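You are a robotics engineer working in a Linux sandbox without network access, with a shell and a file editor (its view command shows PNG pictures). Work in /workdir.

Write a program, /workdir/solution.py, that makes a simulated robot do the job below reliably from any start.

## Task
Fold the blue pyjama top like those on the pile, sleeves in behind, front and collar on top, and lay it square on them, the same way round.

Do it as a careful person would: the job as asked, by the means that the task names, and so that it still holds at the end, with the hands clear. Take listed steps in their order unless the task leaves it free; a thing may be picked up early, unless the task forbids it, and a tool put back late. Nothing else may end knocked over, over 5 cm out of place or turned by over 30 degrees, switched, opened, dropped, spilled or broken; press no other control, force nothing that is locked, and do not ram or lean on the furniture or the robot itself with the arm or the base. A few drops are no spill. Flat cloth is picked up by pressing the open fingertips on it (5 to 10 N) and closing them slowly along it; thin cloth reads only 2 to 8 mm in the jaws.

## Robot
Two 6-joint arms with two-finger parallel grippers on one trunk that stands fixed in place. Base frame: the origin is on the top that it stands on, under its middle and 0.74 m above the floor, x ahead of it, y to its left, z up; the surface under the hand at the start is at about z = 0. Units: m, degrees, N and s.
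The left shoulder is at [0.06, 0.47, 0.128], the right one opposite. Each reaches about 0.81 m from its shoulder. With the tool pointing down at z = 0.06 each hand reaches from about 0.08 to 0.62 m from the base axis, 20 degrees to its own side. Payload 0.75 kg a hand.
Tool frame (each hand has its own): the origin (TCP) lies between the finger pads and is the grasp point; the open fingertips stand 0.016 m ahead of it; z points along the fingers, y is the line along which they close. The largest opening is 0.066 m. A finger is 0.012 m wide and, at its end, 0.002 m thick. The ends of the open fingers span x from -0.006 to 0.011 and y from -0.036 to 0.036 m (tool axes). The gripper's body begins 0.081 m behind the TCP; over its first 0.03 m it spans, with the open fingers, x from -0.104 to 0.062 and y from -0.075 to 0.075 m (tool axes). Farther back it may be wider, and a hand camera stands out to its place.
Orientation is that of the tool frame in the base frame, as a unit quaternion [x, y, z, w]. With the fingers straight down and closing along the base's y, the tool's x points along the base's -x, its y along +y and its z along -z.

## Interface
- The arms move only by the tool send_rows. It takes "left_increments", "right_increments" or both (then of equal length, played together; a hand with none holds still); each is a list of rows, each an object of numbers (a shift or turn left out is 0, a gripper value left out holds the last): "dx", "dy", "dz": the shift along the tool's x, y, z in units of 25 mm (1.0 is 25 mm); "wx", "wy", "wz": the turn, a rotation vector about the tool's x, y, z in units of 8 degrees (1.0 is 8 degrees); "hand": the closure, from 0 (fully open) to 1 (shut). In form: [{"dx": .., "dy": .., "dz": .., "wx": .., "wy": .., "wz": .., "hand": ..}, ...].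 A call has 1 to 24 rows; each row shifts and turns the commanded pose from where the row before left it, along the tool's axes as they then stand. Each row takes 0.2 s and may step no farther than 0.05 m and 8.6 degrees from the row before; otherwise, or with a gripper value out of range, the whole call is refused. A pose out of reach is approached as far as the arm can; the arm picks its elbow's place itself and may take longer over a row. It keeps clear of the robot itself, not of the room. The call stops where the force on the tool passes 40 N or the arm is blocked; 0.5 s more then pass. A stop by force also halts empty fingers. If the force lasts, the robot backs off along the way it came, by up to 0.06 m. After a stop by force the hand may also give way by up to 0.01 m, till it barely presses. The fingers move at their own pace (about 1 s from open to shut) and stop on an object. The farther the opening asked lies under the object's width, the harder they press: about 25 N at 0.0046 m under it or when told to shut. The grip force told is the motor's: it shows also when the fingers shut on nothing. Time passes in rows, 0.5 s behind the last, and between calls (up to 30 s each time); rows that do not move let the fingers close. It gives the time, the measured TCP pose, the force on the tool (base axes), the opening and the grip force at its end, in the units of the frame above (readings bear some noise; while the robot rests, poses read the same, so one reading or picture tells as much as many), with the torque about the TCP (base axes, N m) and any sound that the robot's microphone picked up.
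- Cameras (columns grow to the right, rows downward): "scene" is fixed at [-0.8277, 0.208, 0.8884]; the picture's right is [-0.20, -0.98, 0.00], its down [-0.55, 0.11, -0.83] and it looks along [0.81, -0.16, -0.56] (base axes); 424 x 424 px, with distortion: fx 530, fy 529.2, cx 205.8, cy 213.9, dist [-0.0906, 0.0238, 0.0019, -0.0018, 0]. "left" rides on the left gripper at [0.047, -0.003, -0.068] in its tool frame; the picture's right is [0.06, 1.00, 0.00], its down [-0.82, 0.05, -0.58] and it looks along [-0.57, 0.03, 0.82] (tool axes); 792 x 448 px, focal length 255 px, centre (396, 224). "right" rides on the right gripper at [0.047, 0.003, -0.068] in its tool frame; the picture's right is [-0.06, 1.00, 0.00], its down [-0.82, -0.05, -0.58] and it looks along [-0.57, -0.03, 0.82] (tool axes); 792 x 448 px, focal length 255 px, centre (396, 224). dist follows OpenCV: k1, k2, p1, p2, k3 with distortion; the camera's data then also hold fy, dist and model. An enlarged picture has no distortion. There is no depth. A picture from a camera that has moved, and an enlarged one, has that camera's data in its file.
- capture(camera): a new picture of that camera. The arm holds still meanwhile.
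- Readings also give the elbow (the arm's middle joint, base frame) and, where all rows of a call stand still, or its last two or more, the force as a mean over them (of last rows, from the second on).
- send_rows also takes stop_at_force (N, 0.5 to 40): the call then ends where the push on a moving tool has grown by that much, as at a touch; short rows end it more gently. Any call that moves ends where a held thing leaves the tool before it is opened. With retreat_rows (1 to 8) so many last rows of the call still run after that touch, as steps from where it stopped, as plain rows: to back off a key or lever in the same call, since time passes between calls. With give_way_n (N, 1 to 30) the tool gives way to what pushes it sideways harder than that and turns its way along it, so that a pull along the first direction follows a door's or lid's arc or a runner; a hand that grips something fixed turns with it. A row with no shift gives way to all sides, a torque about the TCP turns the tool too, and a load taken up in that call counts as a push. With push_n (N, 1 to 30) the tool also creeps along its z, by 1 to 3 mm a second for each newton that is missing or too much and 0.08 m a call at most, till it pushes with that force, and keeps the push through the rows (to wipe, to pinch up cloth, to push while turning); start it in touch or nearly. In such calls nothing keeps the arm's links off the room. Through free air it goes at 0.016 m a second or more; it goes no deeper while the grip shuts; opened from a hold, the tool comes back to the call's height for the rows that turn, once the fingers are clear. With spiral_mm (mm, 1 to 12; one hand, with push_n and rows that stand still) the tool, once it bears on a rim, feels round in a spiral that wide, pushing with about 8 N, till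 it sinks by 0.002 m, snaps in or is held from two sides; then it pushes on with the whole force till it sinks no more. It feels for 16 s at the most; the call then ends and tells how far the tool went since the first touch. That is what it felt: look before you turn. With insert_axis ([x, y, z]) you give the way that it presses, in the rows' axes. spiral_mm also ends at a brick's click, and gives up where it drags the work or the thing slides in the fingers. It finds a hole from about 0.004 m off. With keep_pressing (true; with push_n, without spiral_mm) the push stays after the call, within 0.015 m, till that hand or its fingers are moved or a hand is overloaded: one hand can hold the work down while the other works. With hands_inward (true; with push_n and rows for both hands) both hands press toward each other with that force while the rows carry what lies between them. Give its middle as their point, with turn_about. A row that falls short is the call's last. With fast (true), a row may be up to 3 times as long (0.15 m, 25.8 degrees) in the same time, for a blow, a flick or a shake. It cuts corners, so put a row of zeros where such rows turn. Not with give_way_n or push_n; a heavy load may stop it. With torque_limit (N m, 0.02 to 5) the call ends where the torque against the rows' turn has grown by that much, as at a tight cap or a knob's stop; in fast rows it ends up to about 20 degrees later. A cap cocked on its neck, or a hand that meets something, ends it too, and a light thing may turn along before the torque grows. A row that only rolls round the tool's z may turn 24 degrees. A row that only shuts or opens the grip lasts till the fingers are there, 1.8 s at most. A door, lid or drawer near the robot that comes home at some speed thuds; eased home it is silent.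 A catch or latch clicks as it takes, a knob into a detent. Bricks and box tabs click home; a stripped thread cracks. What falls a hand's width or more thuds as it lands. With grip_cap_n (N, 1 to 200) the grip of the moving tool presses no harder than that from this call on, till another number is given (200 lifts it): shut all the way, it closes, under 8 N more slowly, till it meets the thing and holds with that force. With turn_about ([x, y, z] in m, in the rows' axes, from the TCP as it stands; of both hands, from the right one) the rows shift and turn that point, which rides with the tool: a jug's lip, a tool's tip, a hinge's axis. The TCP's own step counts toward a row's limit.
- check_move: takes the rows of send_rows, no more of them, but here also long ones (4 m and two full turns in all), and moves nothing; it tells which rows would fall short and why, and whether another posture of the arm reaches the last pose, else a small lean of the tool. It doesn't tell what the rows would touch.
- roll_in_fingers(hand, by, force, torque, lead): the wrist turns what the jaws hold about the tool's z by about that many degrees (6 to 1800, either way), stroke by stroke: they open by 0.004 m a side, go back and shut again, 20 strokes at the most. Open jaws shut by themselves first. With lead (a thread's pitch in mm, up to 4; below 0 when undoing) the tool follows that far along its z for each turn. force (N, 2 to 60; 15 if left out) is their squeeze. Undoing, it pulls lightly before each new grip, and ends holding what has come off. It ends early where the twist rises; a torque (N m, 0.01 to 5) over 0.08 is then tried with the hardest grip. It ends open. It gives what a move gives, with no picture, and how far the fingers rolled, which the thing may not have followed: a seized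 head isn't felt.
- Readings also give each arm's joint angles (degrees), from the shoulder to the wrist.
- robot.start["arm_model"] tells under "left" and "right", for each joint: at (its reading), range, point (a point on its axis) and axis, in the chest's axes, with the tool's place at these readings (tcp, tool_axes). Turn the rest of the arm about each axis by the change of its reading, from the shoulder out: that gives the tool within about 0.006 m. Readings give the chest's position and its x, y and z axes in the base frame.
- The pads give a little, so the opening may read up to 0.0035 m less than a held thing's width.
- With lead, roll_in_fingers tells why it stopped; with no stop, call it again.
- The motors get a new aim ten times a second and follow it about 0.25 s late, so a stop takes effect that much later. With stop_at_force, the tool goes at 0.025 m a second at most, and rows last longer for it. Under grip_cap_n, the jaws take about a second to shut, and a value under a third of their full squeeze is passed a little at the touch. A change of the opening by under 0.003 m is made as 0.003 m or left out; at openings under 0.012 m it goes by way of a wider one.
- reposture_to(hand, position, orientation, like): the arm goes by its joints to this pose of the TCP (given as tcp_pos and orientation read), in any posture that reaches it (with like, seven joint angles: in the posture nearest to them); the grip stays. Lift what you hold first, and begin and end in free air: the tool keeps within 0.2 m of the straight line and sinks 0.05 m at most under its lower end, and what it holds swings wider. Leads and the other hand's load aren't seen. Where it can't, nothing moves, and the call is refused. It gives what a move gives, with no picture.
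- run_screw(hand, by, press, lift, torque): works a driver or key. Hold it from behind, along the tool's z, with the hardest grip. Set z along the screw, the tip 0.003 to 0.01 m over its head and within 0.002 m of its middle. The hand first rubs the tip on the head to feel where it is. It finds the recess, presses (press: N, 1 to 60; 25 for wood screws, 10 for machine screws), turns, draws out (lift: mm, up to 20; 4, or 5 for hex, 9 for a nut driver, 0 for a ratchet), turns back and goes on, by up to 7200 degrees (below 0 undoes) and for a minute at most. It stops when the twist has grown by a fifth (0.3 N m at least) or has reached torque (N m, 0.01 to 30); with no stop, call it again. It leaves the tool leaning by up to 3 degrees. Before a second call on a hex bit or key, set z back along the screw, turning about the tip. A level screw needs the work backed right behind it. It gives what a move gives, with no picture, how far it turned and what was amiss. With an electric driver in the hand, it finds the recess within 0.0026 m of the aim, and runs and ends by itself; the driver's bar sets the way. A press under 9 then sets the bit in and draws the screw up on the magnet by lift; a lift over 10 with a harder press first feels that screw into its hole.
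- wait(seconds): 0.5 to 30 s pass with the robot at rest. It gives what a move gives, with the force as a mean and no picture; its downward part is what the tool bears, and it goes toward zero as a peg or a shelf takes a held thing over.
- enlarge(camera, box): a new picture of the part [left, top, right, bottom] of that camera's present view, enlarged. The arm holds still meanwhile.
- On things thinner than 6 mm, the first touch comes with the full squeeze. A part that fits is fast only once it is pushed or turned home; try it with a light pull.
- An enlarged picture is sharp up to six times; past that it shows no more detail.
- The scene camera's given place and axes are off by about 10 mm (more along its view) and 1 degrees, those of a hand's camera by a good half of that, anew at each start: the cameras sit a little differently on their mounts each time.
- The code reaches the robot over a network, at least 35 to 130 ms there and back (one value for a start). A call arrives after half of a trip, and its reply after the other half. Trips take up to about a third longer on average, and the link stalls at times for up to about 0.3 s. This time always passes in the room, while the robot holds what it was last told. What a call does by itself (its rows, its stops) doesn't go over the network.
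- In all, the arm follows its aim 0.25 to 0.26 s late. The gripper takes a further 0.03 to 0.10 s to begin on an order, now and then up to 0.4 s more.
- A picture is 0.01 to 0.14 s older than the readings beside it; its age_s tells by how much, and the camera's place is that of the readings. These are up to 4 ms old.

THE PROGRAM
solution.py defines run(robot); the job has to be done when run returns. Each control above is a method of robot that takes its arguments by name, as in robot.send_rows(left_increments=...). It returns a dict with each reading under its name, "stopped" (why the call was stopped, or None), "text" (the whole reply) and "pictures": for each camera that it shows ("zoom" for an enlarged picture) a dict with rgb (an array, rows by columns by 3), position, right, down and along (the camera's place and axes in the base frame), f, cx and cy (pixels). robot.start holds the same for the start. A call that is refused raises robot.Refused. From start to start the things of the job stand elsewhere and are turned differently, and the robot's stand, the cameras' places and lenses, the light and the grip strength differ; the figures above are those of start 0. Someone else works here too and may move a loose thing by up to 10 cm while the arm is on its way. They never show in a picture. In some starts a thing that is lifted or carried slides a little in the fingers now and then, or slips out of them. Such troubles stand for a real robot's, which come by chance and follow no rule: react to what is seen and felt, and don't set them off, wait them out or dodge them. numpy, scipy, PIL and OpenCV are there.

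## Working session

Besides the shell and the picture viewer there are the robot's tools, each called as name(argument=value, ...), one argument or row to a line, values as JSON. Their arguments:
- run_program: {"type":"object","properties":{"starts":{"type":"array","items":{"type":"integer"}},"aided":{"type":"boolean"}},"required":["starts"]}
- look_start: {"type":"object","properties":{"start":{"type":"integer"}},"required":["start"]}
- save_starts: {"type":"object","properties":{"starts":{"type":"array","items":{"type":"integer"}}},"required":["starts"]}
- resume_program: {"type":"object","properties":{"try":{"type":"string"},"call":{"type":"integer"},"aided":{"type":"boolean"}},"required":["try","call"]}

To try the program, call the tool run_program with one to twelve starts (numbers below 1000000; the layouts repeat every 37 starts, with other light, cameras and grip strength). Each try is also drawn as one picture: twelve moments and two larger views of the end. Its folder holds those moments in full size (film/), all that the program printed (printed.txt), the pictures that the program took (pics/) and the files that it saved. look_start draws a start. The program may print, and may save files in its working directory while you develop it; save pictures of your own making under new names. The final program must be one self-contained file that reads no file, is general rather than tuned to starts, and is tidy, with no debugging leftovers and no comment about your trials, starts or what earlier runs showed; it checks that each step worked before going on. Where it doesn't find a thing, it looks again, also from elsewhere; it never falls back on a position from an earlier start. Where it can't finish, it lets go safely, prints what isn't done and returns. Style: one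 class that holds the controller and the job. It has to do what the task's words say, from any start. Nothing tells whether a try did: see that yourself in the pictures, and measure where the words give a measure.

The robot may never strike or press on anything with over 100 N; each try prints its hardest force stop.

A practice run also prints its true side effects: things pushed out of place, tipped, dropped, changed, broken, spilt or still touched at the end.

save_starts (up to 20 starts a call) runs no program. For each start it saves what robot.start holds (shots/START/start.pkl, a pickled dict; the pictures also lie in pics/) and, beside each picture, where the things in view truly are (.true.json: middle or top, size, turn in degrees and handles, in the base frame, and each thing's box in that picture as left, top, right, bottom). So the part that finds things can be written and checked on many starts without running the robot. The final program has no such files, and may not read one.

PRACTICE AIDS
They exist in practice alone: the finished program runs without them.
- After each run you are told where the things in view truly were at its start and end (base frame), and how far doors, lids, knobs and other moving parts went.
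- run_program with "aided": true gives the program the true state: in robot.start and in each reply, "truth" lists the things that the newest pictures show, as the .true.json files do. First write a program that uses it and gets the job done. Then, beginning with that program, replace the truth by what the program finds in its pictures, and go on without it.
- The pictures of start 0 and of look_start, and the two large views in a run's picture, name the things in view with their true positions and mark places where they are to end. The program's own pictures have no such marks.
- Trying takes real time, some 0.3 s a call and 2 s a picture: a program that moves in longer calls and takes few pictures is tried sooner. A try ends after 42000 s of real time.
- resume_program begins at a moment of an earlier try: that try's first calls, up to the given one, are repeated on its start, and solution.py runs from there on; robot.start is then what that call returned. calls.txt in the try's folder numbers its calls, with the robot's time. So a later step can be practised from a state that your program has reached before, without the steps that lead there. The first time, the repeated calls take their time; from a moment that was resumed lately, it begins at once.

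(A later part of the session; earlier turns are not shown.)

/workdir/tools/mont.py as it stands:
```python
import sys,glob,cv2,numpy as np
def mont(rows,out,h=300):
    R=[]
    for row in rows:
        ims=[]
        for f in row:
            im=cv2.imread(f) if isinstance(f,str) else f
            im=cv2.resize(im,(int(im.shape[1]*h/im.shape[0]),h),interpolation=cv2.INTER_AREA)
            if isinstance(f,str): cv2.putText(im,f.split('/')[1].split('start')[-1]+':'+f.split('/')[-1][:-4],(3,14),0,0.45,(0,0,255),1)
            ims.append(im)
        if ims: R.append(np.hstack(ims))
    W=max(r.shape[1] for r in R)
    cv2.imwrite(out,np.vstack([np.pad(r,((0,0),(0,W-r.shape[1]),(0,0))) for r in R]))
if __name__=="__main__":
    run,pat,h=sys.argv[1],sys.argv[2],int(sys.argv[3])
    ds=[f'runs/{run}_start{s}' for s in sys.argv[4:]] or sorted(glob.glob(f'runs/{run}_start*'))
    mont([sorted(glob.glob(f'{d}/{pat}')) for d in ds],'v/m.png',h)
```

```bash
cd /workdir && cat src/dev.py src/e16.py src/e18.py
```

```text
import time, pickle, traceback
np.set_printoptions(precision=3, suppress=True, linewidth=220)
_print = print
LOG = None
def print(*a, **k):
    global LOG
    if __name__ == "sol":
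        return _print(*a, **k)
    LOG = LOG or open("log.txt", "w")
    _print(*a, **k, file=LOG); LOG.flush()
KNOWN = ("t:", "left_", "right_", "chest", "left joints", "right joints")
class Spy:
    def __init__(s, robot):
        s.r = robot; s.start = robot.start; s.Refused = robot.Refused; s.n = 0; s.T = {}; s.t0 = time.time(); s.t = 0; s.note(robot.start)
    def note(s, out):
        for t in out.get("truth") or []: s.T[t["name"].replace("folded ", "").split()[0]] = t
    def __getattr__(s, name):
        def call(**kw):
            out = getattr(s.r, name)(**kw); s.n += 1
            s.t = out.get("t", s.t); s.note(out)
            extra = [l for l in out["text"].split("\n") if not l.startswith(KNOWN) and l != "taken" and not l.startswith("stops so far")]
            if extra and name not in ("check_move", "enlarge"): print(f"   #{s.n} {name} {[k for k in kw if 'incr' not in k]}:", " | ".join(extra)[:400])
            return out
        return call
class DevFolder(Folder):
    tag = "top"
    def __init__(s, robot):
        s.resumed = robot.start["t"] > 1
        if not s.resumed:
            return super().__init__(Spy(robot))
        import glob
        s.robot, s.state, s.push_table = Spy(robot), robot.start, None
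        f = sorted(glob.glob(f"/workdir/runs/*_start{s.number()}/k*_{robot.start['t']:.1f}.pkl"))[-1]; print("resumed", f)
        k = pickle.load(open(f, "rb")); s.__dict__.update(k); s.robot.n = k["n"]; s.robot.T = {**k.get("T", {}), **s.robot.T}; s.state = k.get("state") or s.state
        s.brightest = {h: v.astype("f4") / 100 for h, v in s.brightest.items()}; s.mosaic = s.mosaic.astype("f4") / 180
    def blue(s): return s.robot.T.get("blue")
    def true_pile(s, name="pink"):
        t = s.robot.T.get(name); return np.r_[t["centre"][:2], t["yaw"]] if t else np.zeros(3)
    def show(s, tag):
        print(f"[{tag}] #{s.robot.n} t={s.robot.t} wall={time.time()-s.robot.t0:.0f}", *[f"| {h[0]} {s.pose(h)[0]} e{((s.pose(h)[0]-s.aim(h)[0])*1000).round()} F{s.state[h+'_force']} g{s.gap(h)*1000:.1f}" for h in SIDES])
    def tell(s):
        b = s.blue()
        if b: print("      truth", b["own_corners"], b["neck"], b["top_z"], b["corners"])
    def scene(s, tag, c=(0.3, 0, 0.1), rad=0.45):
        p = s.robot.start["pictures"]["scene"]
        v = np.array(c) - p["position"]; z = v @ p["along"]
        u, w = p["cx"] + p["f"] * (v @ p["right"]) / z, p["cy"] + p["f"] * (v @ p["down"]) / z; r = min(p["f"] * rad / z, 212)
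        u, w = np.clip([u, w], r, 424 - r)
        im = s.robot.enlarge(camera="scene", box=[int(b) for b in (u - r, w - r, u + r, w + r)])["pictures"]["zoom"]["rgb"]
        s.save(tag, im); s.show(tag); s.tell()
    def number(s):
        import os
        return int(os.getcwd().split("start")[-1]) if "start" in os.getcwd() else s.fake_number
    def draw(s, tag, mosaic, marks=(), mask=None):
        im = np.ascontiguousarray(np.clip(mosaic * 220, 0, 255).astype(np.uint8))
        cv2.imwrite(f"m{s.robot.n:03d}_{tag}.png", np.clip(mosaic * 180, 0, 255).astype(np.uint8)[..., ::-1])
        if mask is not None: cv2.drawContours(im, cv2.findContours(mask.astype("u1"), 0, 1)[0], -1, (255, 140, 0), 1)
        b = s.blue(); pt = lambda p: tuple(int(round(c)) for c in to_cell(np.array(p)))
        for k, p in enumerate(b["own_corners"] + [b["neck"]] if b else []): cv2.circle(im, pt(p), 2, (255, 0, 0) if k < 2 else (255, 255, 0), -1)
        for p in marks: cv2.circle(im, pt(p), 3, (0, 255, 0), 1)
        im[::50, ::50] = 0
        s.save(tag, im.transpose(1, 0, 2)[::-1, ::-1][30:390, 50:650])
    def survey(s, centre):
        m = super().survey(np.array(centre[:2], float)); s.draw(s.tag, m, mask=s.cloth); s.show(s.tag); s.tell(); s.mosaic = m; s.keep(); return m
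    def calibrate(s):
        super().calibrate(); s.show("cal"); print("misses", s.fit_errors().round(2), "pile", s.pile, "true", s.true_pile(), "home", s.pile_home, [len(a) for a in s.sights])
    def find_top(s):
        s.tag = "heap"; super().find_top()
    def spread(s, toward):
        super().spread(toward); s.tag = "L"
    def align(s, top):
        super().align(top); s.tag = "A"
    def see_top(s, toward):
        top = super().see_top(toward); print("TOP", {k: np.round(v, 3).tolist() for k, v in top.items()} if top else None); return top
    def spot_pile(s):
        super().spot_pile(); print("spot", s.pile, s.true_pile())
    def slide_pile(s, goal, near):
        r = super().slide_pile(goal, near); print("SLID", r, "goal", goal, "seen", s.pile, "true", s.true_pile()); return r
    def fold_onto_pile(s, top):
        r = super().fold_onto_pile(top); print("FOLD", r)
        if r: s.tag = "folded"; s.keep(); s.finish()
        return r
    def outline(s):
        c = super().outline(); s.show("outline"); s.keep()
        im = s.rectified(s.last_view, 0.062, s.pile)
        m = np.zeros((170, 170), "u1"); ij = np.rint(c / 0.002 * [1, -1] + 85).astype(int).clip(0, 169); m[ij[:, 1], ij[:, 0]] = 1
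        cv2.drawContours(im, [2 * k for k in cv2.findContours(closed(m, 1).astype("u1"), 0, 1)[0]], -1, (255, 255, 0), 1); s.save("out", im)
        if len(c): print("   sides", [tuple(int(round(1000 * v)) for v in side_profile(c, k)) for k in range(4)], "pile", s.true_pile(), "seen", s.pile)
        return c
    def look(s, hand, box=None):
        v = super().look(hand, box); s.robot.view = v; return v
    last_view = property(lambda s: s.robot.view)
    def tuck(s, *a):
        print("TUCK", np.array(a)); super().tuck(*a); s.show("tucked")
    def feel_along(s, hand, way, axes):
        move = s.move; L = []
        def logged(*a, **k):
            r = move(*a, **k); p, R = s.pose(hand); t = p + TIP * R[:, 2]; L.append((*s.inpile([t])[0], round(1000 * (p[2] - touching(p[:2], R)[0][2])))); return r
        s.move = logged; super().feel_along(hand, way, axes); del s.move; print("      tips", L, "lean", np.degrees(np.arccos(-axes[2, 2])).round())
    def push(s, *plan):
        h = super().push(*plan); print("push", np.array(plan), h, "expect", s.pile); return h
    def locate_pile(s, hand):
        super().locate_pile(hand); print(f"   t={s.robot.t} seen", s.pile, "pink", s.true_pile(), "green", s.true_pile("green"))
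    def play(s, paths, grip=None, **options):
        P = {h: [np.array(a) for a in zip(s.aim(h), *paths.get(h, []))] for h in SIDES}
        sep = separation(P["left"], P["right"]).min(); cl = min(clearance(h, *P[h]).min() for h in paths)
        if not (sep > 0.008 and cl > 0.002): print(f"   !! #{s.robot.n + 1} separation {sep:.3f} clearance {cl:.3f}")
        return super().play(paths, grip, **options)
    def keep(s):
        k = {a: b for a, b in s.__dict__.items() if a not in ("robot", "push_table", "resumed") and not callable(b)}
        k.update(brightest={h: (s.brightest[h] * 100).clip(0, 255).astype("u1") for h in SIDES}, mosaic=(s.mosaic * 180).clip(0, 255).astype("u1"), n=s.robot.n, T=s.robot.T, state={a: b for a, b in s.state.items() if a != "pictures"})
        pickle.dump(k, open(f"k{s.robot.n:03d}_{s.robot.t:.1f}.pkl", "wb"))
    def save(s, tag, im):
        cv2.imwrite(f"s{s.robot.n:03d}_{tag}.jpg", np.ascontiguousarray(im[..., ::-1]))
def run(robot):
    f = DevFolder(robot)
    try:
        experiment(f)
    except Exception:
        print(traceback.format_exc()); _print(traceback.format_exc()[-300:])
def _stretch(s, y):
    r = Folder.stretch(s, y); s.show(f"stretch {r}"); s.tell(); return r
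def _pinch(s, *a, **k):
    r = Folder.pinch(s, *a, **k); s.show(f"pinch {r}"); return r
def _press(s, hands, closure, force):
    Folder.press(s, hands, closure, force); print(f"      press #{s.robot.n}", round((1 - closure[0]) * 66), {h: round(s.gap(h) * 1000, 1) for h in hands})
def _inpile(s, pts):
    p = s.true_pile(); return ((np.array(pts)[:, :2] - p[:2]) @ rot(2, p[2])[:2, :2] * 1000).round().astype(int).tolist()
def _both(s, tag):
    s.scene(tag, at(s.pile, {"z0": 0.3, "z1": 0.2}.get(tag, 0.13)), {"z0": 0.36, "z1": 0.26}.get(tag, 0.2)); b = s.blue()
    print("      in pile: hands", s.inpile([s.pose(h)[0] for h in SIDES]), "cuffs/shoulders/neck", s.inpile(b["own_corners"] + [b["neck"]]), "z", [round(1000 * c[2]) for c in b["own_corners"] + [b["neck"]]])
def _lay(s, pleats):
    s.state = s.robot.wait(seconds=1.0); s.both("z0")
    for k, part in enumerate(pleats):
        s.move(*part, step=0.022); s.both(f"z{k + 1}")
def _zoom(s, h, rad=0.15):
    v = s.look(h); px = project(v, at(s.pile[:2] + rad * 1.1 * direction(np.arange(0, 360, 30)), 0.06))[0]
    return s.look(h, s.box_around(px, 0))
def _finish(s, sides=True):
    h = SIDES[s.side < 0]
    s.settle_at({h: s.overhead(h, at(s.pile, 0.07), 0.42), OTHER[h]: s.aside(OTHER[h])}); v = s.zoom(h); ims = [s.rectified(v)]; views = [v]
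    for h, k in ((h, -1), (OTHER[h], 1)) if sides else ():
        d = direction(s.pile[2] + 90) * k
        try: pose = s.nearest(h, at(s.pile[:2] + 0.25 * d, 0.085), tool(heading(-d), 10))
        except GiveUp: continue
        s.settle_at({h: s.nearest(h, pose[0] + 0.12 * UP, pose[1]), OTHER[h]: s.aside(OTHER[h])}); s.move({h: pose}); v = s.look(h)
        px = project(v, np.vstack([at(s.pile[:2] + 0.16 * direction(s.pile[2] + np.arange(45, 360, 90)), z) for z in (0.02, 0.1)]))[0]
        v = s.look(h, s.box_around(px, 0)); views.append(v); s.move(s.lifted([h], 0.12))
        g = np.stack(np.meshgrid(np.arange(-260, 260), -np.arange(-170, 170)), -1) * 0.00058; c = at(s.pile[:2], 0.055); fw = unit(c - v["origin"]); rt = unit(np.cross(fw, UP))
        px = project(v, c + g[..., :1] * rt + g[..., 1:] * np.cross(rt, fw))[0].astype("f4")
        ims.append((cv2.remap(v["rgb"].astype("f4") / v["white"], px, None, cv2.INTER_LINEAR) * 220).clip(0, 255).astype("u1"))
    s.travel({h: s.aside(h) for h in SIDES}); s.save("end", np.hstack(ims)); pickle.dump((views, s.pile, s.true_pile(), s.blue()), open(f"v{s.robot.n:03d}.pkl", "wb"))
    b = s.blue()
    if b: print("RESULT corners", s.inpile(b["corners"]), "own", s.inpile(b["own_corners"] + [b["neck"]]), "centre", s.inpile([b["centre"]]), b["centre"][2], "top", b["top_z"], "open", b["lies_open"], "pile", s.true_pile(), s.true_pile("green"))
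def _rectified(s, v, z=0.07, p=None):
    p = s.true_pile() if p is None else p; g = np.stack(np.meshgrid(np.arange(-170, 170), -np.arange(-170, 170)), -1) * 0.001
    px = project(v, at(g @ rot(2, p[2])[:2, :2].T + s.pile[:2], z))[0].astype("f4")
    im = np.ascontiguousarray((cv2.remap(cv2.GaussianBlur(v["rgb"].astype("f4"), (0, 0), 0.7) / v["white"], px, None, cv2.INTER_LINEAR) * 220).clip(0, 255).astype("u1"))
    cv2.rectangle(im, (68, 68), (272, 272), (255, 0, 0), 1); return im
def _carrying(s, holds, before):
    try: r = Folder.carrying(s, holds, before)
    except GiveUp: print("!! carry", holds); raise
    def ang(h):
        z = rot(2, -holds[h][1]) @ r[h][1][:, 2]; return f"lean {np.degrees(np.arcsin(z[0])):3.0f}/{holds[h][2]:3.0f} cant {angle_of(-z[2], z[1]):3.0f}"
    print("      carry", *[f"{h[0]} {holds[h][0]} {ang(h)} q {inverse(h, *r[h]).round()}" for h in SIDES])
    return r
for _n in "stretch pinch press inpile both lay zoom finish rectified carrying".split(): setattr(DevFolder, _n, globals()["_" + _n])
def varied(tilt, on, skew):
    hang = [(a, o, z, tilt, 0.0) for a, o, z, t, k in HANG]
    return dict(HANG=hang, PLEATS=[[(0.01, 0.1, 0.515, tilt, 0.0), (0.09, 0.09, 0.415, tilt, 0.0)],
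          [(-0.04, on[0], 0.29, tilt, skew / 3), (-0.132, on[1], 0.215, tilt, skew)],
          [(-0.1, 0.7 * on[1], 0.205, tilt, 0.8 * skew), (-0.022, 0.3 * on[1], 0.175, 0.6 * tilt, 0.4 * skew)], PLEATS[3]])
VARS = [dict(), varied(0.01, (0.03, 0.012), -0.025), varied(0.03, (0.06, 0.04), 0.0)]
STARTS = [233, 247, 225, 232, 238, 245, 226, 227, 255, 223, 231, 235]
PLAN = {n: VARS[k % 3] for k, n in enumerate(STARTS)}
def experiment(f):
    V = PLAN.get(f.number(), {}); globals().update(V); print(V); f.tag = "heap"
    try:
        print("NEAT", f.fold())
    except GiveUp:
        print(traceback.format_exc()); f.let_go()
    print("BACK", f.put_pile_back()); f.finish()
V1 = dict(HANG=[(0.0, 0.1, 0.49, 0.0, 0.0), (0.015, 0.05, 0.535, 0.0, 0.0)],
          PLEATS=[[(0.02, 0.05, 0.5, 0.0, 0.0), (0.05, 0.05, 0.42, 0.0, 0.0)],
          [(0.02, 0.04, 0.31, -0.006, 0.0), (-0.05, 0.025, 0.26, -0.012, -0.01), (-0.135, 0.01, 0.205, -0.012, -0.03)],
          [(-0.1, 0.01, 0.195, -0.01, -0.024), (-0.022, 0.008, 0.17, -0.005, -0.012)], PLEATS[3]])
V2 = dict(PLEATS=[[(0.02, 0.06, 0.5, 0.0, 0.0), (0.07, 0.06, 0.41, 0.0, 0.0)],
          [(-0.03, 0.055, 0.29, 0.0, -0.005), (-0.132, 0.04, 0.205, 0.0, -0.015)],
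          [(-0.1, 0.04, 0.185, 0.0, -0.012), (-0.035, 0.035, 0.15, 0.0, -0.006)], [(0.035, 0.015, 0.105, 0.0, 0.0)] + PLEATS[3][1:]])
VARS = [dict(), V1, V2]
PRONGS = dict(TUCK_DEPTH=0.008, TUCK_LEAN=25, TUCK_ROLL=0, TUCK_OPENING=0.025, TUCK_LEVEL=0.056)
STARTS = [226, 223, 227, 231, 255, 263, 232, 225, 238, 269, 240, 246]
PLAN = {n: {**VARS[k % 3], **(PRONGS if k % 2 else {})} for k, n in enumerate(STARTS)}
def experiment(f):
    V = PLAN.get(f.number(), {}); globals().update(V); print(V); f.tag = "heap"
    n = []; tuck = DevFolder.tuck
    DevFolder.tuck = lambda s, *a: (n.append(1), tuck(s, *a))
    print("NEAT", f.fold())
    if n: f.finish()
```

```bash
cd /workdir && cat tools/tv.py tools/pk.py tools/pre.py; python3 tools/tv.py 025 0 out 226 231 232 269 223 255 225 240 227 263 238 246; ls v
```

```text
"""tv.py RUN k out starts: the top views of the k-th end picture, large"""
import sys,glob,cv2; sys.path.insert(0,'/workdir/tools')
from pk import sheet
run,k,out=sys.argv[1],int(sys.argv[2]),sys.argv[3]; ims=[]
for s in sys.argv[4:]:
    fs=sorted(glob.glob(f'/workdir/runs/{run}_start{s}/s*_end.jpg'))
    if not fs: continue
    im=cv2.imread(fs[min(k,len(fs)-1)])[20:320,20:320].copy(); cv2.putText(im,s,(3,16),0,0.6,(0,0,255),2); ims.append(im)
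sheet(ims,out,310)
"""pk.py RUN tags height out starts... : tag or tag#k (k-th) or tag* (all)."""
import sys,glob; sys.path.insert(0,'/workdir/tools')
from mont import mont
import cv2
def pick(run,s,tags,crop=(90,510,30,330)):
    out=[]
    for t in tags:
        every=t.endswith('*'); t,_,k=t.rstrip('*').partition('#')
        fs=sorted(glob.glob(f'/workdir/runs/{run}_start{s}/s*_{t}.jpg'))
        for f in (fs if every else fs[int(k or 0):][:1]):
            im=cv2.imread(f)
            if im.shape[1]==600: im=im[crop[2]:crop[3], crop[0]:crop[1]].copy()
            k=im.shape[0]/360
            cv2.putText(im,f"{s} {f.split('/')[-1][1:-4]}",(3,int(18*k)),0,0.6*k,(0,0,255),1+int(k>1.5))
            out.append((f,im))
    return [im for f,im in sorted(out,key=lambda a:a[0])]
def sheet(ims,out,h,W=1900):
    rows=[[]]; w=0
    for im in ims:
        if im is None: rows.append([]); w=0; continue
        iw=im.shape[1]*h/im.shape[0]
        if w+iw>W: rows.append([]); w=0
        rows[-1].append(im); w+=iw
    mont(rows,f'/workdir/v/{out}.png',h)
if __name__=="__main__":
    run,tags,h,out=sys.argv[1],sys.argv[2].split(','),int(sys.argv[3]),sys.argv[4]
    sheet(sum([pick(run,s,tags)+([None] if len(tags)>2 else []) for s in sys.argv[5:]],[]),out,h)
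"""pre.py RUN starts: truth in the top's frame before the lift, and the pinch readings"""
import sys,re,ast,numpy as np
run=sys.argv[1]
for s in sys.argv[2:]:
    L=open(f'/workdir/runs/{run}_start{s}/log.txt').read().split('\n')
    i=max(k for k,l in enumerate(L) if l.startswith('TOP {')); top=ast.literal_eval(L[i][4:])
    t=[l for l in L[:i] if l.strip().startswith('truth')][-1]
    nums=np.array([float(x) for x in re.findall(r'-?\d+\.?\d*(?:e-?\d+)?',t)])
    P=nums[:15].reshape(5,3)[:,:2]; ax=np.array(top['axes']); Q=((P-top['origin'])@ax*1000).round().astype(int)
    print(s,'len',top['length'],'star',top['star'],'cuffs/shoulders/neck',Q.tolist(),[l.split(None,2)[2] for l in L[i:] if 'press #' in l])
a.png
b.png
c.png
m.png
m0.png
m1.png
m13.png
m2.png
m3.png
out.png
```

View /workdir/v/out.png

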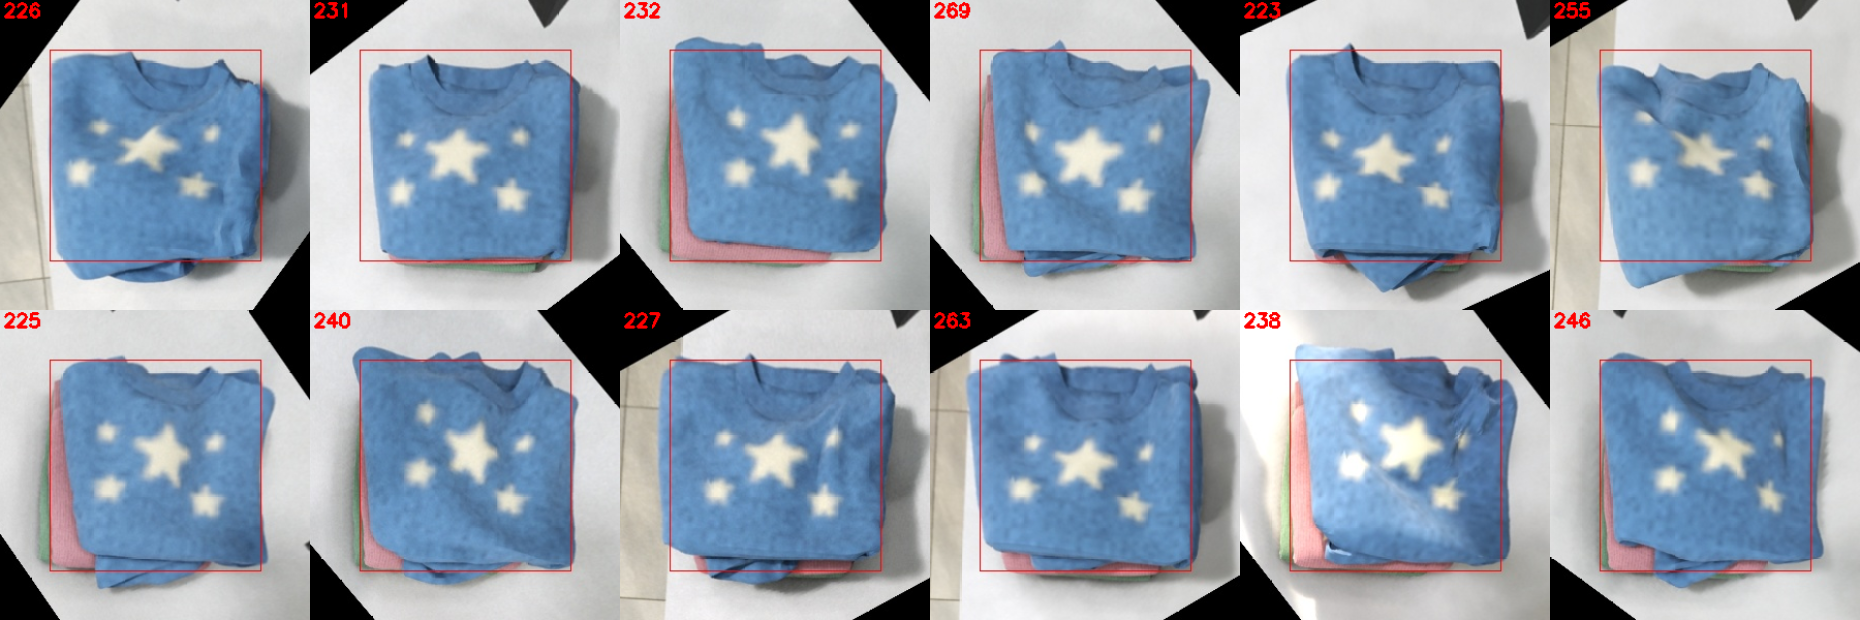

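```bash
cd /workdir && for s in 231 232; do echo == $s; grep -E "carry|in pile|RESULT|sides|spot|TOP|^\[z" runs/025_start$s/log.txt | cut -c1-250; done
```

```text
== 231
TOP {'origin': [0.418, -0.167], 'axes': [[-1.0, -0.0], [0.0, -1.0]], 'length': 0.222, 'star': 0.068}
TOP {'origin': [0.396, -0.167], 'axes': [[-1.0, 0.0], [-0.0, -1.0]], 'length': 0.206, 'star': 0.089}
spot [  0.247   0.197 178.005] [  0.246   0.192 176.   ]
      carry l [ 0.378 -0.067  0.08 ] lean -20/-22 cant  10 q [  64.   47.   46.  -15.   70. -111.] r [ 0.232 -0.067  0.08 ] lean  45/ 43 cant   0 q [ 86.  19. 105. -51.  65. 113.]
      carry l [ 0.376 -0.049  0.2  ] lean -25/-22 cant  15 q [  64.   36.   44.  -17.   75. -112.] r [ 0.23  -0.049  0.2  ] lean  45/ 43 cant   0 q [ 87.  13.  88. -46.  80.  96.]
      carry l [0.33 0.03 0.28] lean -20/-22 cant  15 q [ 66.  23.  50. -20.  91. -92.] r [ 0.196 -0.024  0.28 ] lean  45/ 43 cant   0 q [ 90.   6.  83. -43.  76.  73.]
      carry l [0.299 0.092 0.36 ] lean -20/-22 cant  20 q [ 70.  16.  45. -27. 107. -74.] r [ 0.194 -0.009  0.36 ] lean  45/ 43 cant   0 q [ 85.   2.  72. -30.  71.  42.]
      carry l [0.274 0.146 0.44 ] lean -20/-22 cant  40 q [ 78.  11.  43. -50. 114. -50.] r [0.226 0.008 0.44 ] lean  45/ 43 cant  -0 q [71. 11. 43. -1. 81.  1.]
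      carry l [0.247 0.182 0.54 ] lean  -7/-22 cant  66 q [ 91.   5.  43. -76. 110. -47.] r [0.242 0.037 0.54 ] lean  75/ 43 cant   0 q [ 60.  10.  42.  32.  58. -26.]
      carry l [0.233 0.223 0.585] lean -20/-22 cant  80 q [ 94.   5.  44. -98. 113. -44.] r [0.228 0.077 0.585] lean  85/ 43 cant -180 q [ 65.  12.  46.  44.  35. -36.]
      carry l [0.223 0.223 0.55 ] lean -15/-22 cant  70 q [ 95.   1.  49. -86. 117. -41.] r [0.218 0.077 0.55 ] lean  85/ 43 cant  -0 q [ 66.  11.  47.  34.  42. -28.]
      carry l [0.168 0.225 0.46 ] lean  -3/-22 cant  61 q [106. -14.  79. -69. 116. -24.] r [0.163 0.079 0.46 ] lean  60/ 43 cant  -0 q [ 75.  13.  45.  12.  63. -12.]
      carry l [0.219 0.238 0.36 ] lean -20/-22 cant  35 q [ 82.  -8.  82. -42. 117. -20.] r [0.214 0.093 0.36 ] lean  50/ 43 cant   0 q [ 70.  17.  54.  16.  61. -20.]
      carry l [0.282 0.246 0.31 ] lean -20/-22 cant  15 q [ 60.  -3.  79. -25. 111. -37.] r [0.272 0.101 0.31 ] lean  45/ 43 cant   0 q [ 64.  26.  48.  18.  65. -25.]
      carry l [0.392 0.257 0.255] lean -20/-22 cant   5 q [ 42.  13.  69. -19. 107. -53.] r [0.372 0.112 0.255] lean  50/ 43 cant  -5 q [ 55.  35.  46.  26.  56. -42.]
      carry l [0.356 0.264 0.245] lean -20/-22 cant   0 q [ 43.   9.  77. -16. 108. -52.] r [0.339 0.12  0.245] lean  45/ 43 cant  -5 q [ 60.  34.  46.  19.  58. -35.]
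      carry l [0.275 0.271 0.22 ] lean -20/-22 cant   0 q [ 52.  -3.  96. -13. 102. -41.] r [0.264 0.126 0.22 ] lean  45/ 43 cant   0 q [ 66.  27.  63.  20.  49. -30.]
      carry l [0.205 0.278 0.16 ] lean -20/-22 cant   0 q [ 62.  -9. 115. -10.  92. -29.] r [0.2   0.132 0.16 ] lean  45/ 43 cant   0 q [ 73.  25.  78.  18.  34. -26.]
      carry l [0.172 0.279 0.11 ] lean -20/-22 cant   0 q [ 67.  -9. 124.  -8.  83. -22.] r [0.167 0.133 0.11 ] lean  45/ 43 cant   0 q [ 77.  27.  85.  18.  25. -24.]
      carry l [0.164 0.279 0.09 ] lean -20/-22 cant   0 q [ 69.  -8. 127.  -8.  79. -20.] r [0.159 0.134 0.09 ] lean  45/ 43 cant   0 q [ 78.  28.  87.  19.  21. -25.]
[z0] #203 t=236.5 wall=1322 | l [0.221 0.21  0.581] e[ -4. -10.  -5.] F[0.2, -1.9, 1.0] g4.1 | r [0.226 0.067 0.589] e[-2. -2.  5.] F[1.1, 2.7, 3.7] g3.9
      in pile: hands [[26, -16], [11, 126]] cuffs/shoulders/neck [[-73, -40], [2, -52], [33, 95], [-4, 110], [5, 138]] z [76, 265, 562, 347, 514]
[z1] #205 t=238.7 wall=1363 | l [0.156 0.218 0.458] e[-6. -6. -6.] F[-2.0, -6.7, 4.5] g4.1 | r [0.163 0.071 0.466] e[-0. -2.  2.] F[-2.3, -9.0, -11.2] g3.9
      in pile: hands [[92, -20], [75, 127]] cuffs/shoulders/neck [[-69, -22], [58, -47], [96, 107], [67, 99], [70, 139]] z [58, 135, 419, 208, 371]
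[z2] #207 t=242.6 wall=1441 | l [0.388 0.254 0.261] e[-3. -0. -1.] F[-6.2, 4.7, -4.4] g3.8 | r [0.368 0.105 0.262] e[-3. -2.  2.] F[-7.0, -9.9, -4.5] g3.9
      in pile: hands [[-138, -72], [-128, 79]] cuffs/shoulders/neck [[-69, -22], [31, -61], [-114, 61], [-41, 72], [-144, 97]] z [58, 54, 210, 53, 163]
[z3] #209 t=244.4 wall=1488 | l [0.279 0.267 0.222] e[ 5. -1. -6.] F[3.6, -6.9, 2.3] g3.8 | r [0.267 0.123 0.209] e[  4.   3. -17.] F[5.8, 10.4, 2.4] g3.9
      in pile: hands [[-28, -77], [-26, 67]] cuffs/shoulders/neck [[-69, -24], [32, -61], [-7, 49], [-43, 72], [-35, 83]] z [55, 54, 157, 53, 108]
[z4] #211 t=246.9 wall=1560 | l [0.168 0.277 0.098] e[4. 1. 1.] F[0.5, -1.6, 3.0] g3.8 | r [0.159 0.128 0.104] e[ 0. -0.  8.] F[0.5, 2.7, 2.3] g3.9
      in pile: hands [[84, -79], [82, 70]] cuffs/shoulders/neck [[-66, -25], [33, -60], [75, 52], [-43, 72], [10, 88]] z [56, 53, 57, 53, 58]
RESULT corners [[-81, -94], [90, -102], [111, 84], [-88, 96]] own [[-67, -25], [33, -60], [70, 52], [-43, 72], [9, 88]] centre [[2, -19]] 0.067 top 0.096 open 0.22 pile [  0.246   0.192 176.   ] [  0.258   0.188 173.   ]
   sides [(36, 112, 104), (42, 100, 91), (-26, 94, 92), (82, 100, 95)] pile [  0.246   0.192 176.   ] seen [  0.247   0.197 178.005]
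== 232
TOP {'origin': [0.254, 0.159], 'axes': [[0.999, -0.053], [0.053, 0.999]], 'length': 0.236, 'star': 0.061}
TOP {'origin': [0.29, 0.161], 'axes': [[0.996, -0.089], [0.089, 0.996]], 'length': 0.2, 'star': 0.09}
spot [ 0.263 -0.218  1.167] [ 0.269 -0.214  2.   ]
      carry l [0.464 0.076 0.08 ] lean   0/  3 cant   5 q [  43.   44.   49.    3.   83. -132.] r [0.317 0.062 0.08 ] lean  35/ 35 cant  -0 q [ 75.  42.  59. -35.  69.  80.]
      carry l [0.458 0.056 0.2  ] lean -10/  3 cant  15 q [  46.   33.   47.    2.   82. -128.] r [0.311 0.043 0.2  ] lean  35/ 35 cant  -0 q [ 75.  35.  49. -33.  84.  70.]
      carry l [0.453 0.03  0.28 ] lean -10/  3 cant  30 q [  49.   29.   43.   -3.   77. -102.] r [ 0.321 -0.036  0.28 ] lean  35/ 35 cant   0 q [ 68.  10.  72. -24.  71.  44.]
      carry l [0.414 0.01  0.36 ] lean   5/  3 cant  45 q [ 54.  19.  48.  -4.  68. -80.] r [ 0.316 -0.1    0.36 ] lean  35/ 35 cant  -0 q [58. -2. 72. -6. 75. 10.]
      carry l [ 0.349 -0.014  0.44 ] lean  20/  3 cant  55 q [ 67.  17.  42. -25.  69. -52.] r [ 0.308 -0.155  0.44 ] lean  35/ 35 cant   0 q [ 43.  -1.  54.  17.  96. -24.]
      carry l [ 0.26  -0.053  0.54 ] lean  44/  3 cant  78 q [ 83.  16.  40. -48.  57. -47.] r [ 0.263 -0.2    0.54 ] lean  45/ 35 cant -20 q [ 38.  -7.  42.  25. 101. -47.]
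      carry l [ 0.276 -0.092  0.585] lean  54/  3 cant 103 q [ 77.  20.  36. -45.  34. -60.] r [ 0.279 -0.24   0.585] lean  40/ 35 cant -45 q [ 41. -11.  40.   9.  95. -62.]
      carry l [ 0.286 -0.092  0.55 ] lean  49/  3 cant  96 q [ 78.  19.  43. -55.  37. -46.] r [ 0.289 -0.24   0.55 ] lean  40/ 35 cant -35 q [ 34. -12.  46.  18.  96. -60.]
      carry l [ 0.341 -0.091  0.46 ] lean  40/  3 cant  75 q [ 74.  23.  43. -47.  49. -37.] r [ 0.344 -0.239  0.46 ] lean  35/ 35 cant -15 q [ 25.  -4.  54.  27. 101. -59.]
      carry l [ 0.291 -0.107  0.36 ] lean  35/  3 cant  50 q [ 78.  27.  44. -35.  62. -25.] r [ 0.294 -0.255  0.36 ] lean  35/ 35 cant  -5 q [ 23. -19.  90.  30.  90. -64.]
      carry l [ 0.234 -0.118  0.31 ] lean  35/  3 cant  30 q [ 80.  28.  44. -20.  68. -18.] r [ 0.232 -0.266  0.31 ] lean  35/ 35 cant   0 q [ 26. -30. 108.  31.  86. -63.]
      carry l [ 0.134 -0.136  0.255] lean  30/  3 cant  20 q [ 89.  33.  42. -18.  74.  -5.] r [ 0.122 -0.283  0.255] lean  35/ 35 cant   0 q [ 46. -52. 129.  24.  77. -45.]
      carry l [ 0.168 -0.141  0.245] lean  30/  3 cant  20 q [ 85.  34.  42. -16.  72.  -9.] r [ 0.159 -0.288  0.245] lean  35/ 35 cant   0 q [ 32. -47. 130.  30.  79. -60.]
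      carry l [ 0.243 -0.143  0.22 ] lean  30/  3 cant  25 q [ 78.  36.  45. -17.  65. -15.] r [ 0.24  -0.291  0.22 ] lean  35/ 35 cant   0 q [ 18. -32. 126.  34.  76. -79.]
      carry l [ 0.307 -0.146  0.16 ] lean  30/  3 cant  20 q [ 70.  42.  44.  -8.  59. -22.] r [ 0.31  -0.293  0.16 ] lean  35/ 35 cant   0 q [ 13. -16. 126.  38.  67. -93.]
      carry l [ 0.34  -0.145  0.11 ] lean  30/  3 cant  15 q [ 66.  48.  43.  -1.  56. -27.] r [ 0.343 -0.293  0.11 ] lean  35/ 35 cant   0 q [  12.   -5.  126.   41.   60. -101.]
      carry l [ 0.348 -0.145  0.09 ] lean  30/  3 cant  15 q [ 65.  49.  44.  -0.  54. -28.] r [ 0.351 -0.292  0.09 ] lean  35/ 35 cant   0 q [  11.   -2.  126.   42.   57. -104.]
[z0] #223 t=250.3 wall=1298 | l [ 0.273 -0.09   0.585] e[ 2. -4.  1.] F[-1.2, 9.6, -8.9] g5.3 | r [ 0.277 -0.244  0.58 ] e[ 3.  2. -9.] F[3.1, 2.0, 4.7] g4.2
      in pile: hands [[8, 124], [7, -30]] cuffs/shoulders/neck [[-31, -13], [36, -38], [36, 91], [13, 133], [35, 132]] z [56, 266, 567, 343, 508]
[z1] #225 t=252.3 wall=1335 | l [ 0.334 -0.09   0.464] e[-1. -4.  3.] F[-2.9, 12.4, -9.6] g5.0 | r [ 0.336 -0.247  0.468] e[-6. -4.  2.] F[-0.9, 1.2, 2.5] g4.0
      in pile: hands [[69, 121], [66, -35]] cuffs/shoulders/neck [[-29, -18], [81, -57], [98, 90], [77, 116], [96, 127]] z [58, 144, 437, 217, 380]
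[z2] #227 t=256.1 wall=1409 | l [ 0.134 -0.128  0.264] e[2. 3. 3.] F[-0.1, 12.4, -4.7] g5.0 | r [ 0.123 -0.285  0.257] e[ 1.  2. -5.] F[2.9, 2.3, 3.3] g4.0
      in pile: hands [[-132, 90], [-148, -66]] cuffs/shoulders/neck [[-28, -19], [67, -56], [-113, 59], [-68, 102], [-126, 104]] z [56, 54, 217, 60, 171]
[z3] #229 t=258.0 wall=1446 | l [ 0.237 -0.137  0.232] e[-2.  3.  5.] F[-1.4, 5.3, -1.4] g5.0 | r [ 0.233 -0.295  0.22 ] e[-7.  0. -6.] F[-3.4, -1.3, -2.9] g4.0
      in pile: hands [[-29, 78], [-39, -80]] cuffs/shoulders/neck [[-28, -19], [67, -55], [-12, 48], [-69, 102], [-32, 95]] z [55, 54, 184, 58, 139]
[z4] #231 t=260.4 wall=1505 | l [ 0.344 -0.14   0.106] e[-2.  1.  9.] F[2.2, -2.2, 3.5] g5.0 | r [ 0.345 -0.293  0.093] e[-6.  4. -4.] F[-5.2, -0.9, 0.3] g4.0
      in pile: hands [[77, 71], [74, -82]] cuffs/shoulders/neck [[-26, -19], [66, -59], [70, 43], [-70, 98], [20, 92]] z [54, 53, 66, 62, 67]
RESULT corners [[-79, -74], [91, -92], [113, 92], [-100, 103]] own [[-26, -19], [65, -60], [68, 44], [-71, 101], [17, 95]] centre [[6, -3]] 0.067 top 0.094 open 0.22 pile [ 0.269 -0.214  2.   ] [ 0.258 -0.213 -3.   ]
   sides [(56, 120, 111), (74, 118, 101), (-80, 98, 82), (66, 91, 81)] pile [ 0.269 -0.214  2.   ] seen [ 0.263 -0.218  1.167]
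   sides [(56, 122, 111), (22, 115, 100), (-74, 100, 81), (68, 91, 81)] pile [ 0.269 -0.214  2.   ] seen [ 0.263 -0.218  1.167]
   sides [(58, 122, 111), (20, 117, 100), (-74, 100, 81), (66, 91, 81)] pile [ 0.269 -0.214  2.   ] seen [ 0.263 -0.218  1.167]
   sides [(58, 122, 112), (18, 117, 100), (-74, 100, 81), (68, 91, 81)] pile [ 0.269 -0.214  2.   ] seen [ 0.263 -0.218  1.167]
RESULT corners [[-79, -75], [92, -92], [113, 92], [-100, 100]] own [[-26, -19], [65, -60], [68, 44], [-69, 90], [16, 95]] centre [[6, -4]] 0.067 top 0.095 open 0.22 pile [ 0.269 -0.214  2.   ] [ 0.258 -0.213 -3.   ]
```

```bash
cd /workdir && python3 tools/pk.py 025 'z0,z1,z2,z3,z4' 370 out 231 226 232 269
```

```text
(no output)
```

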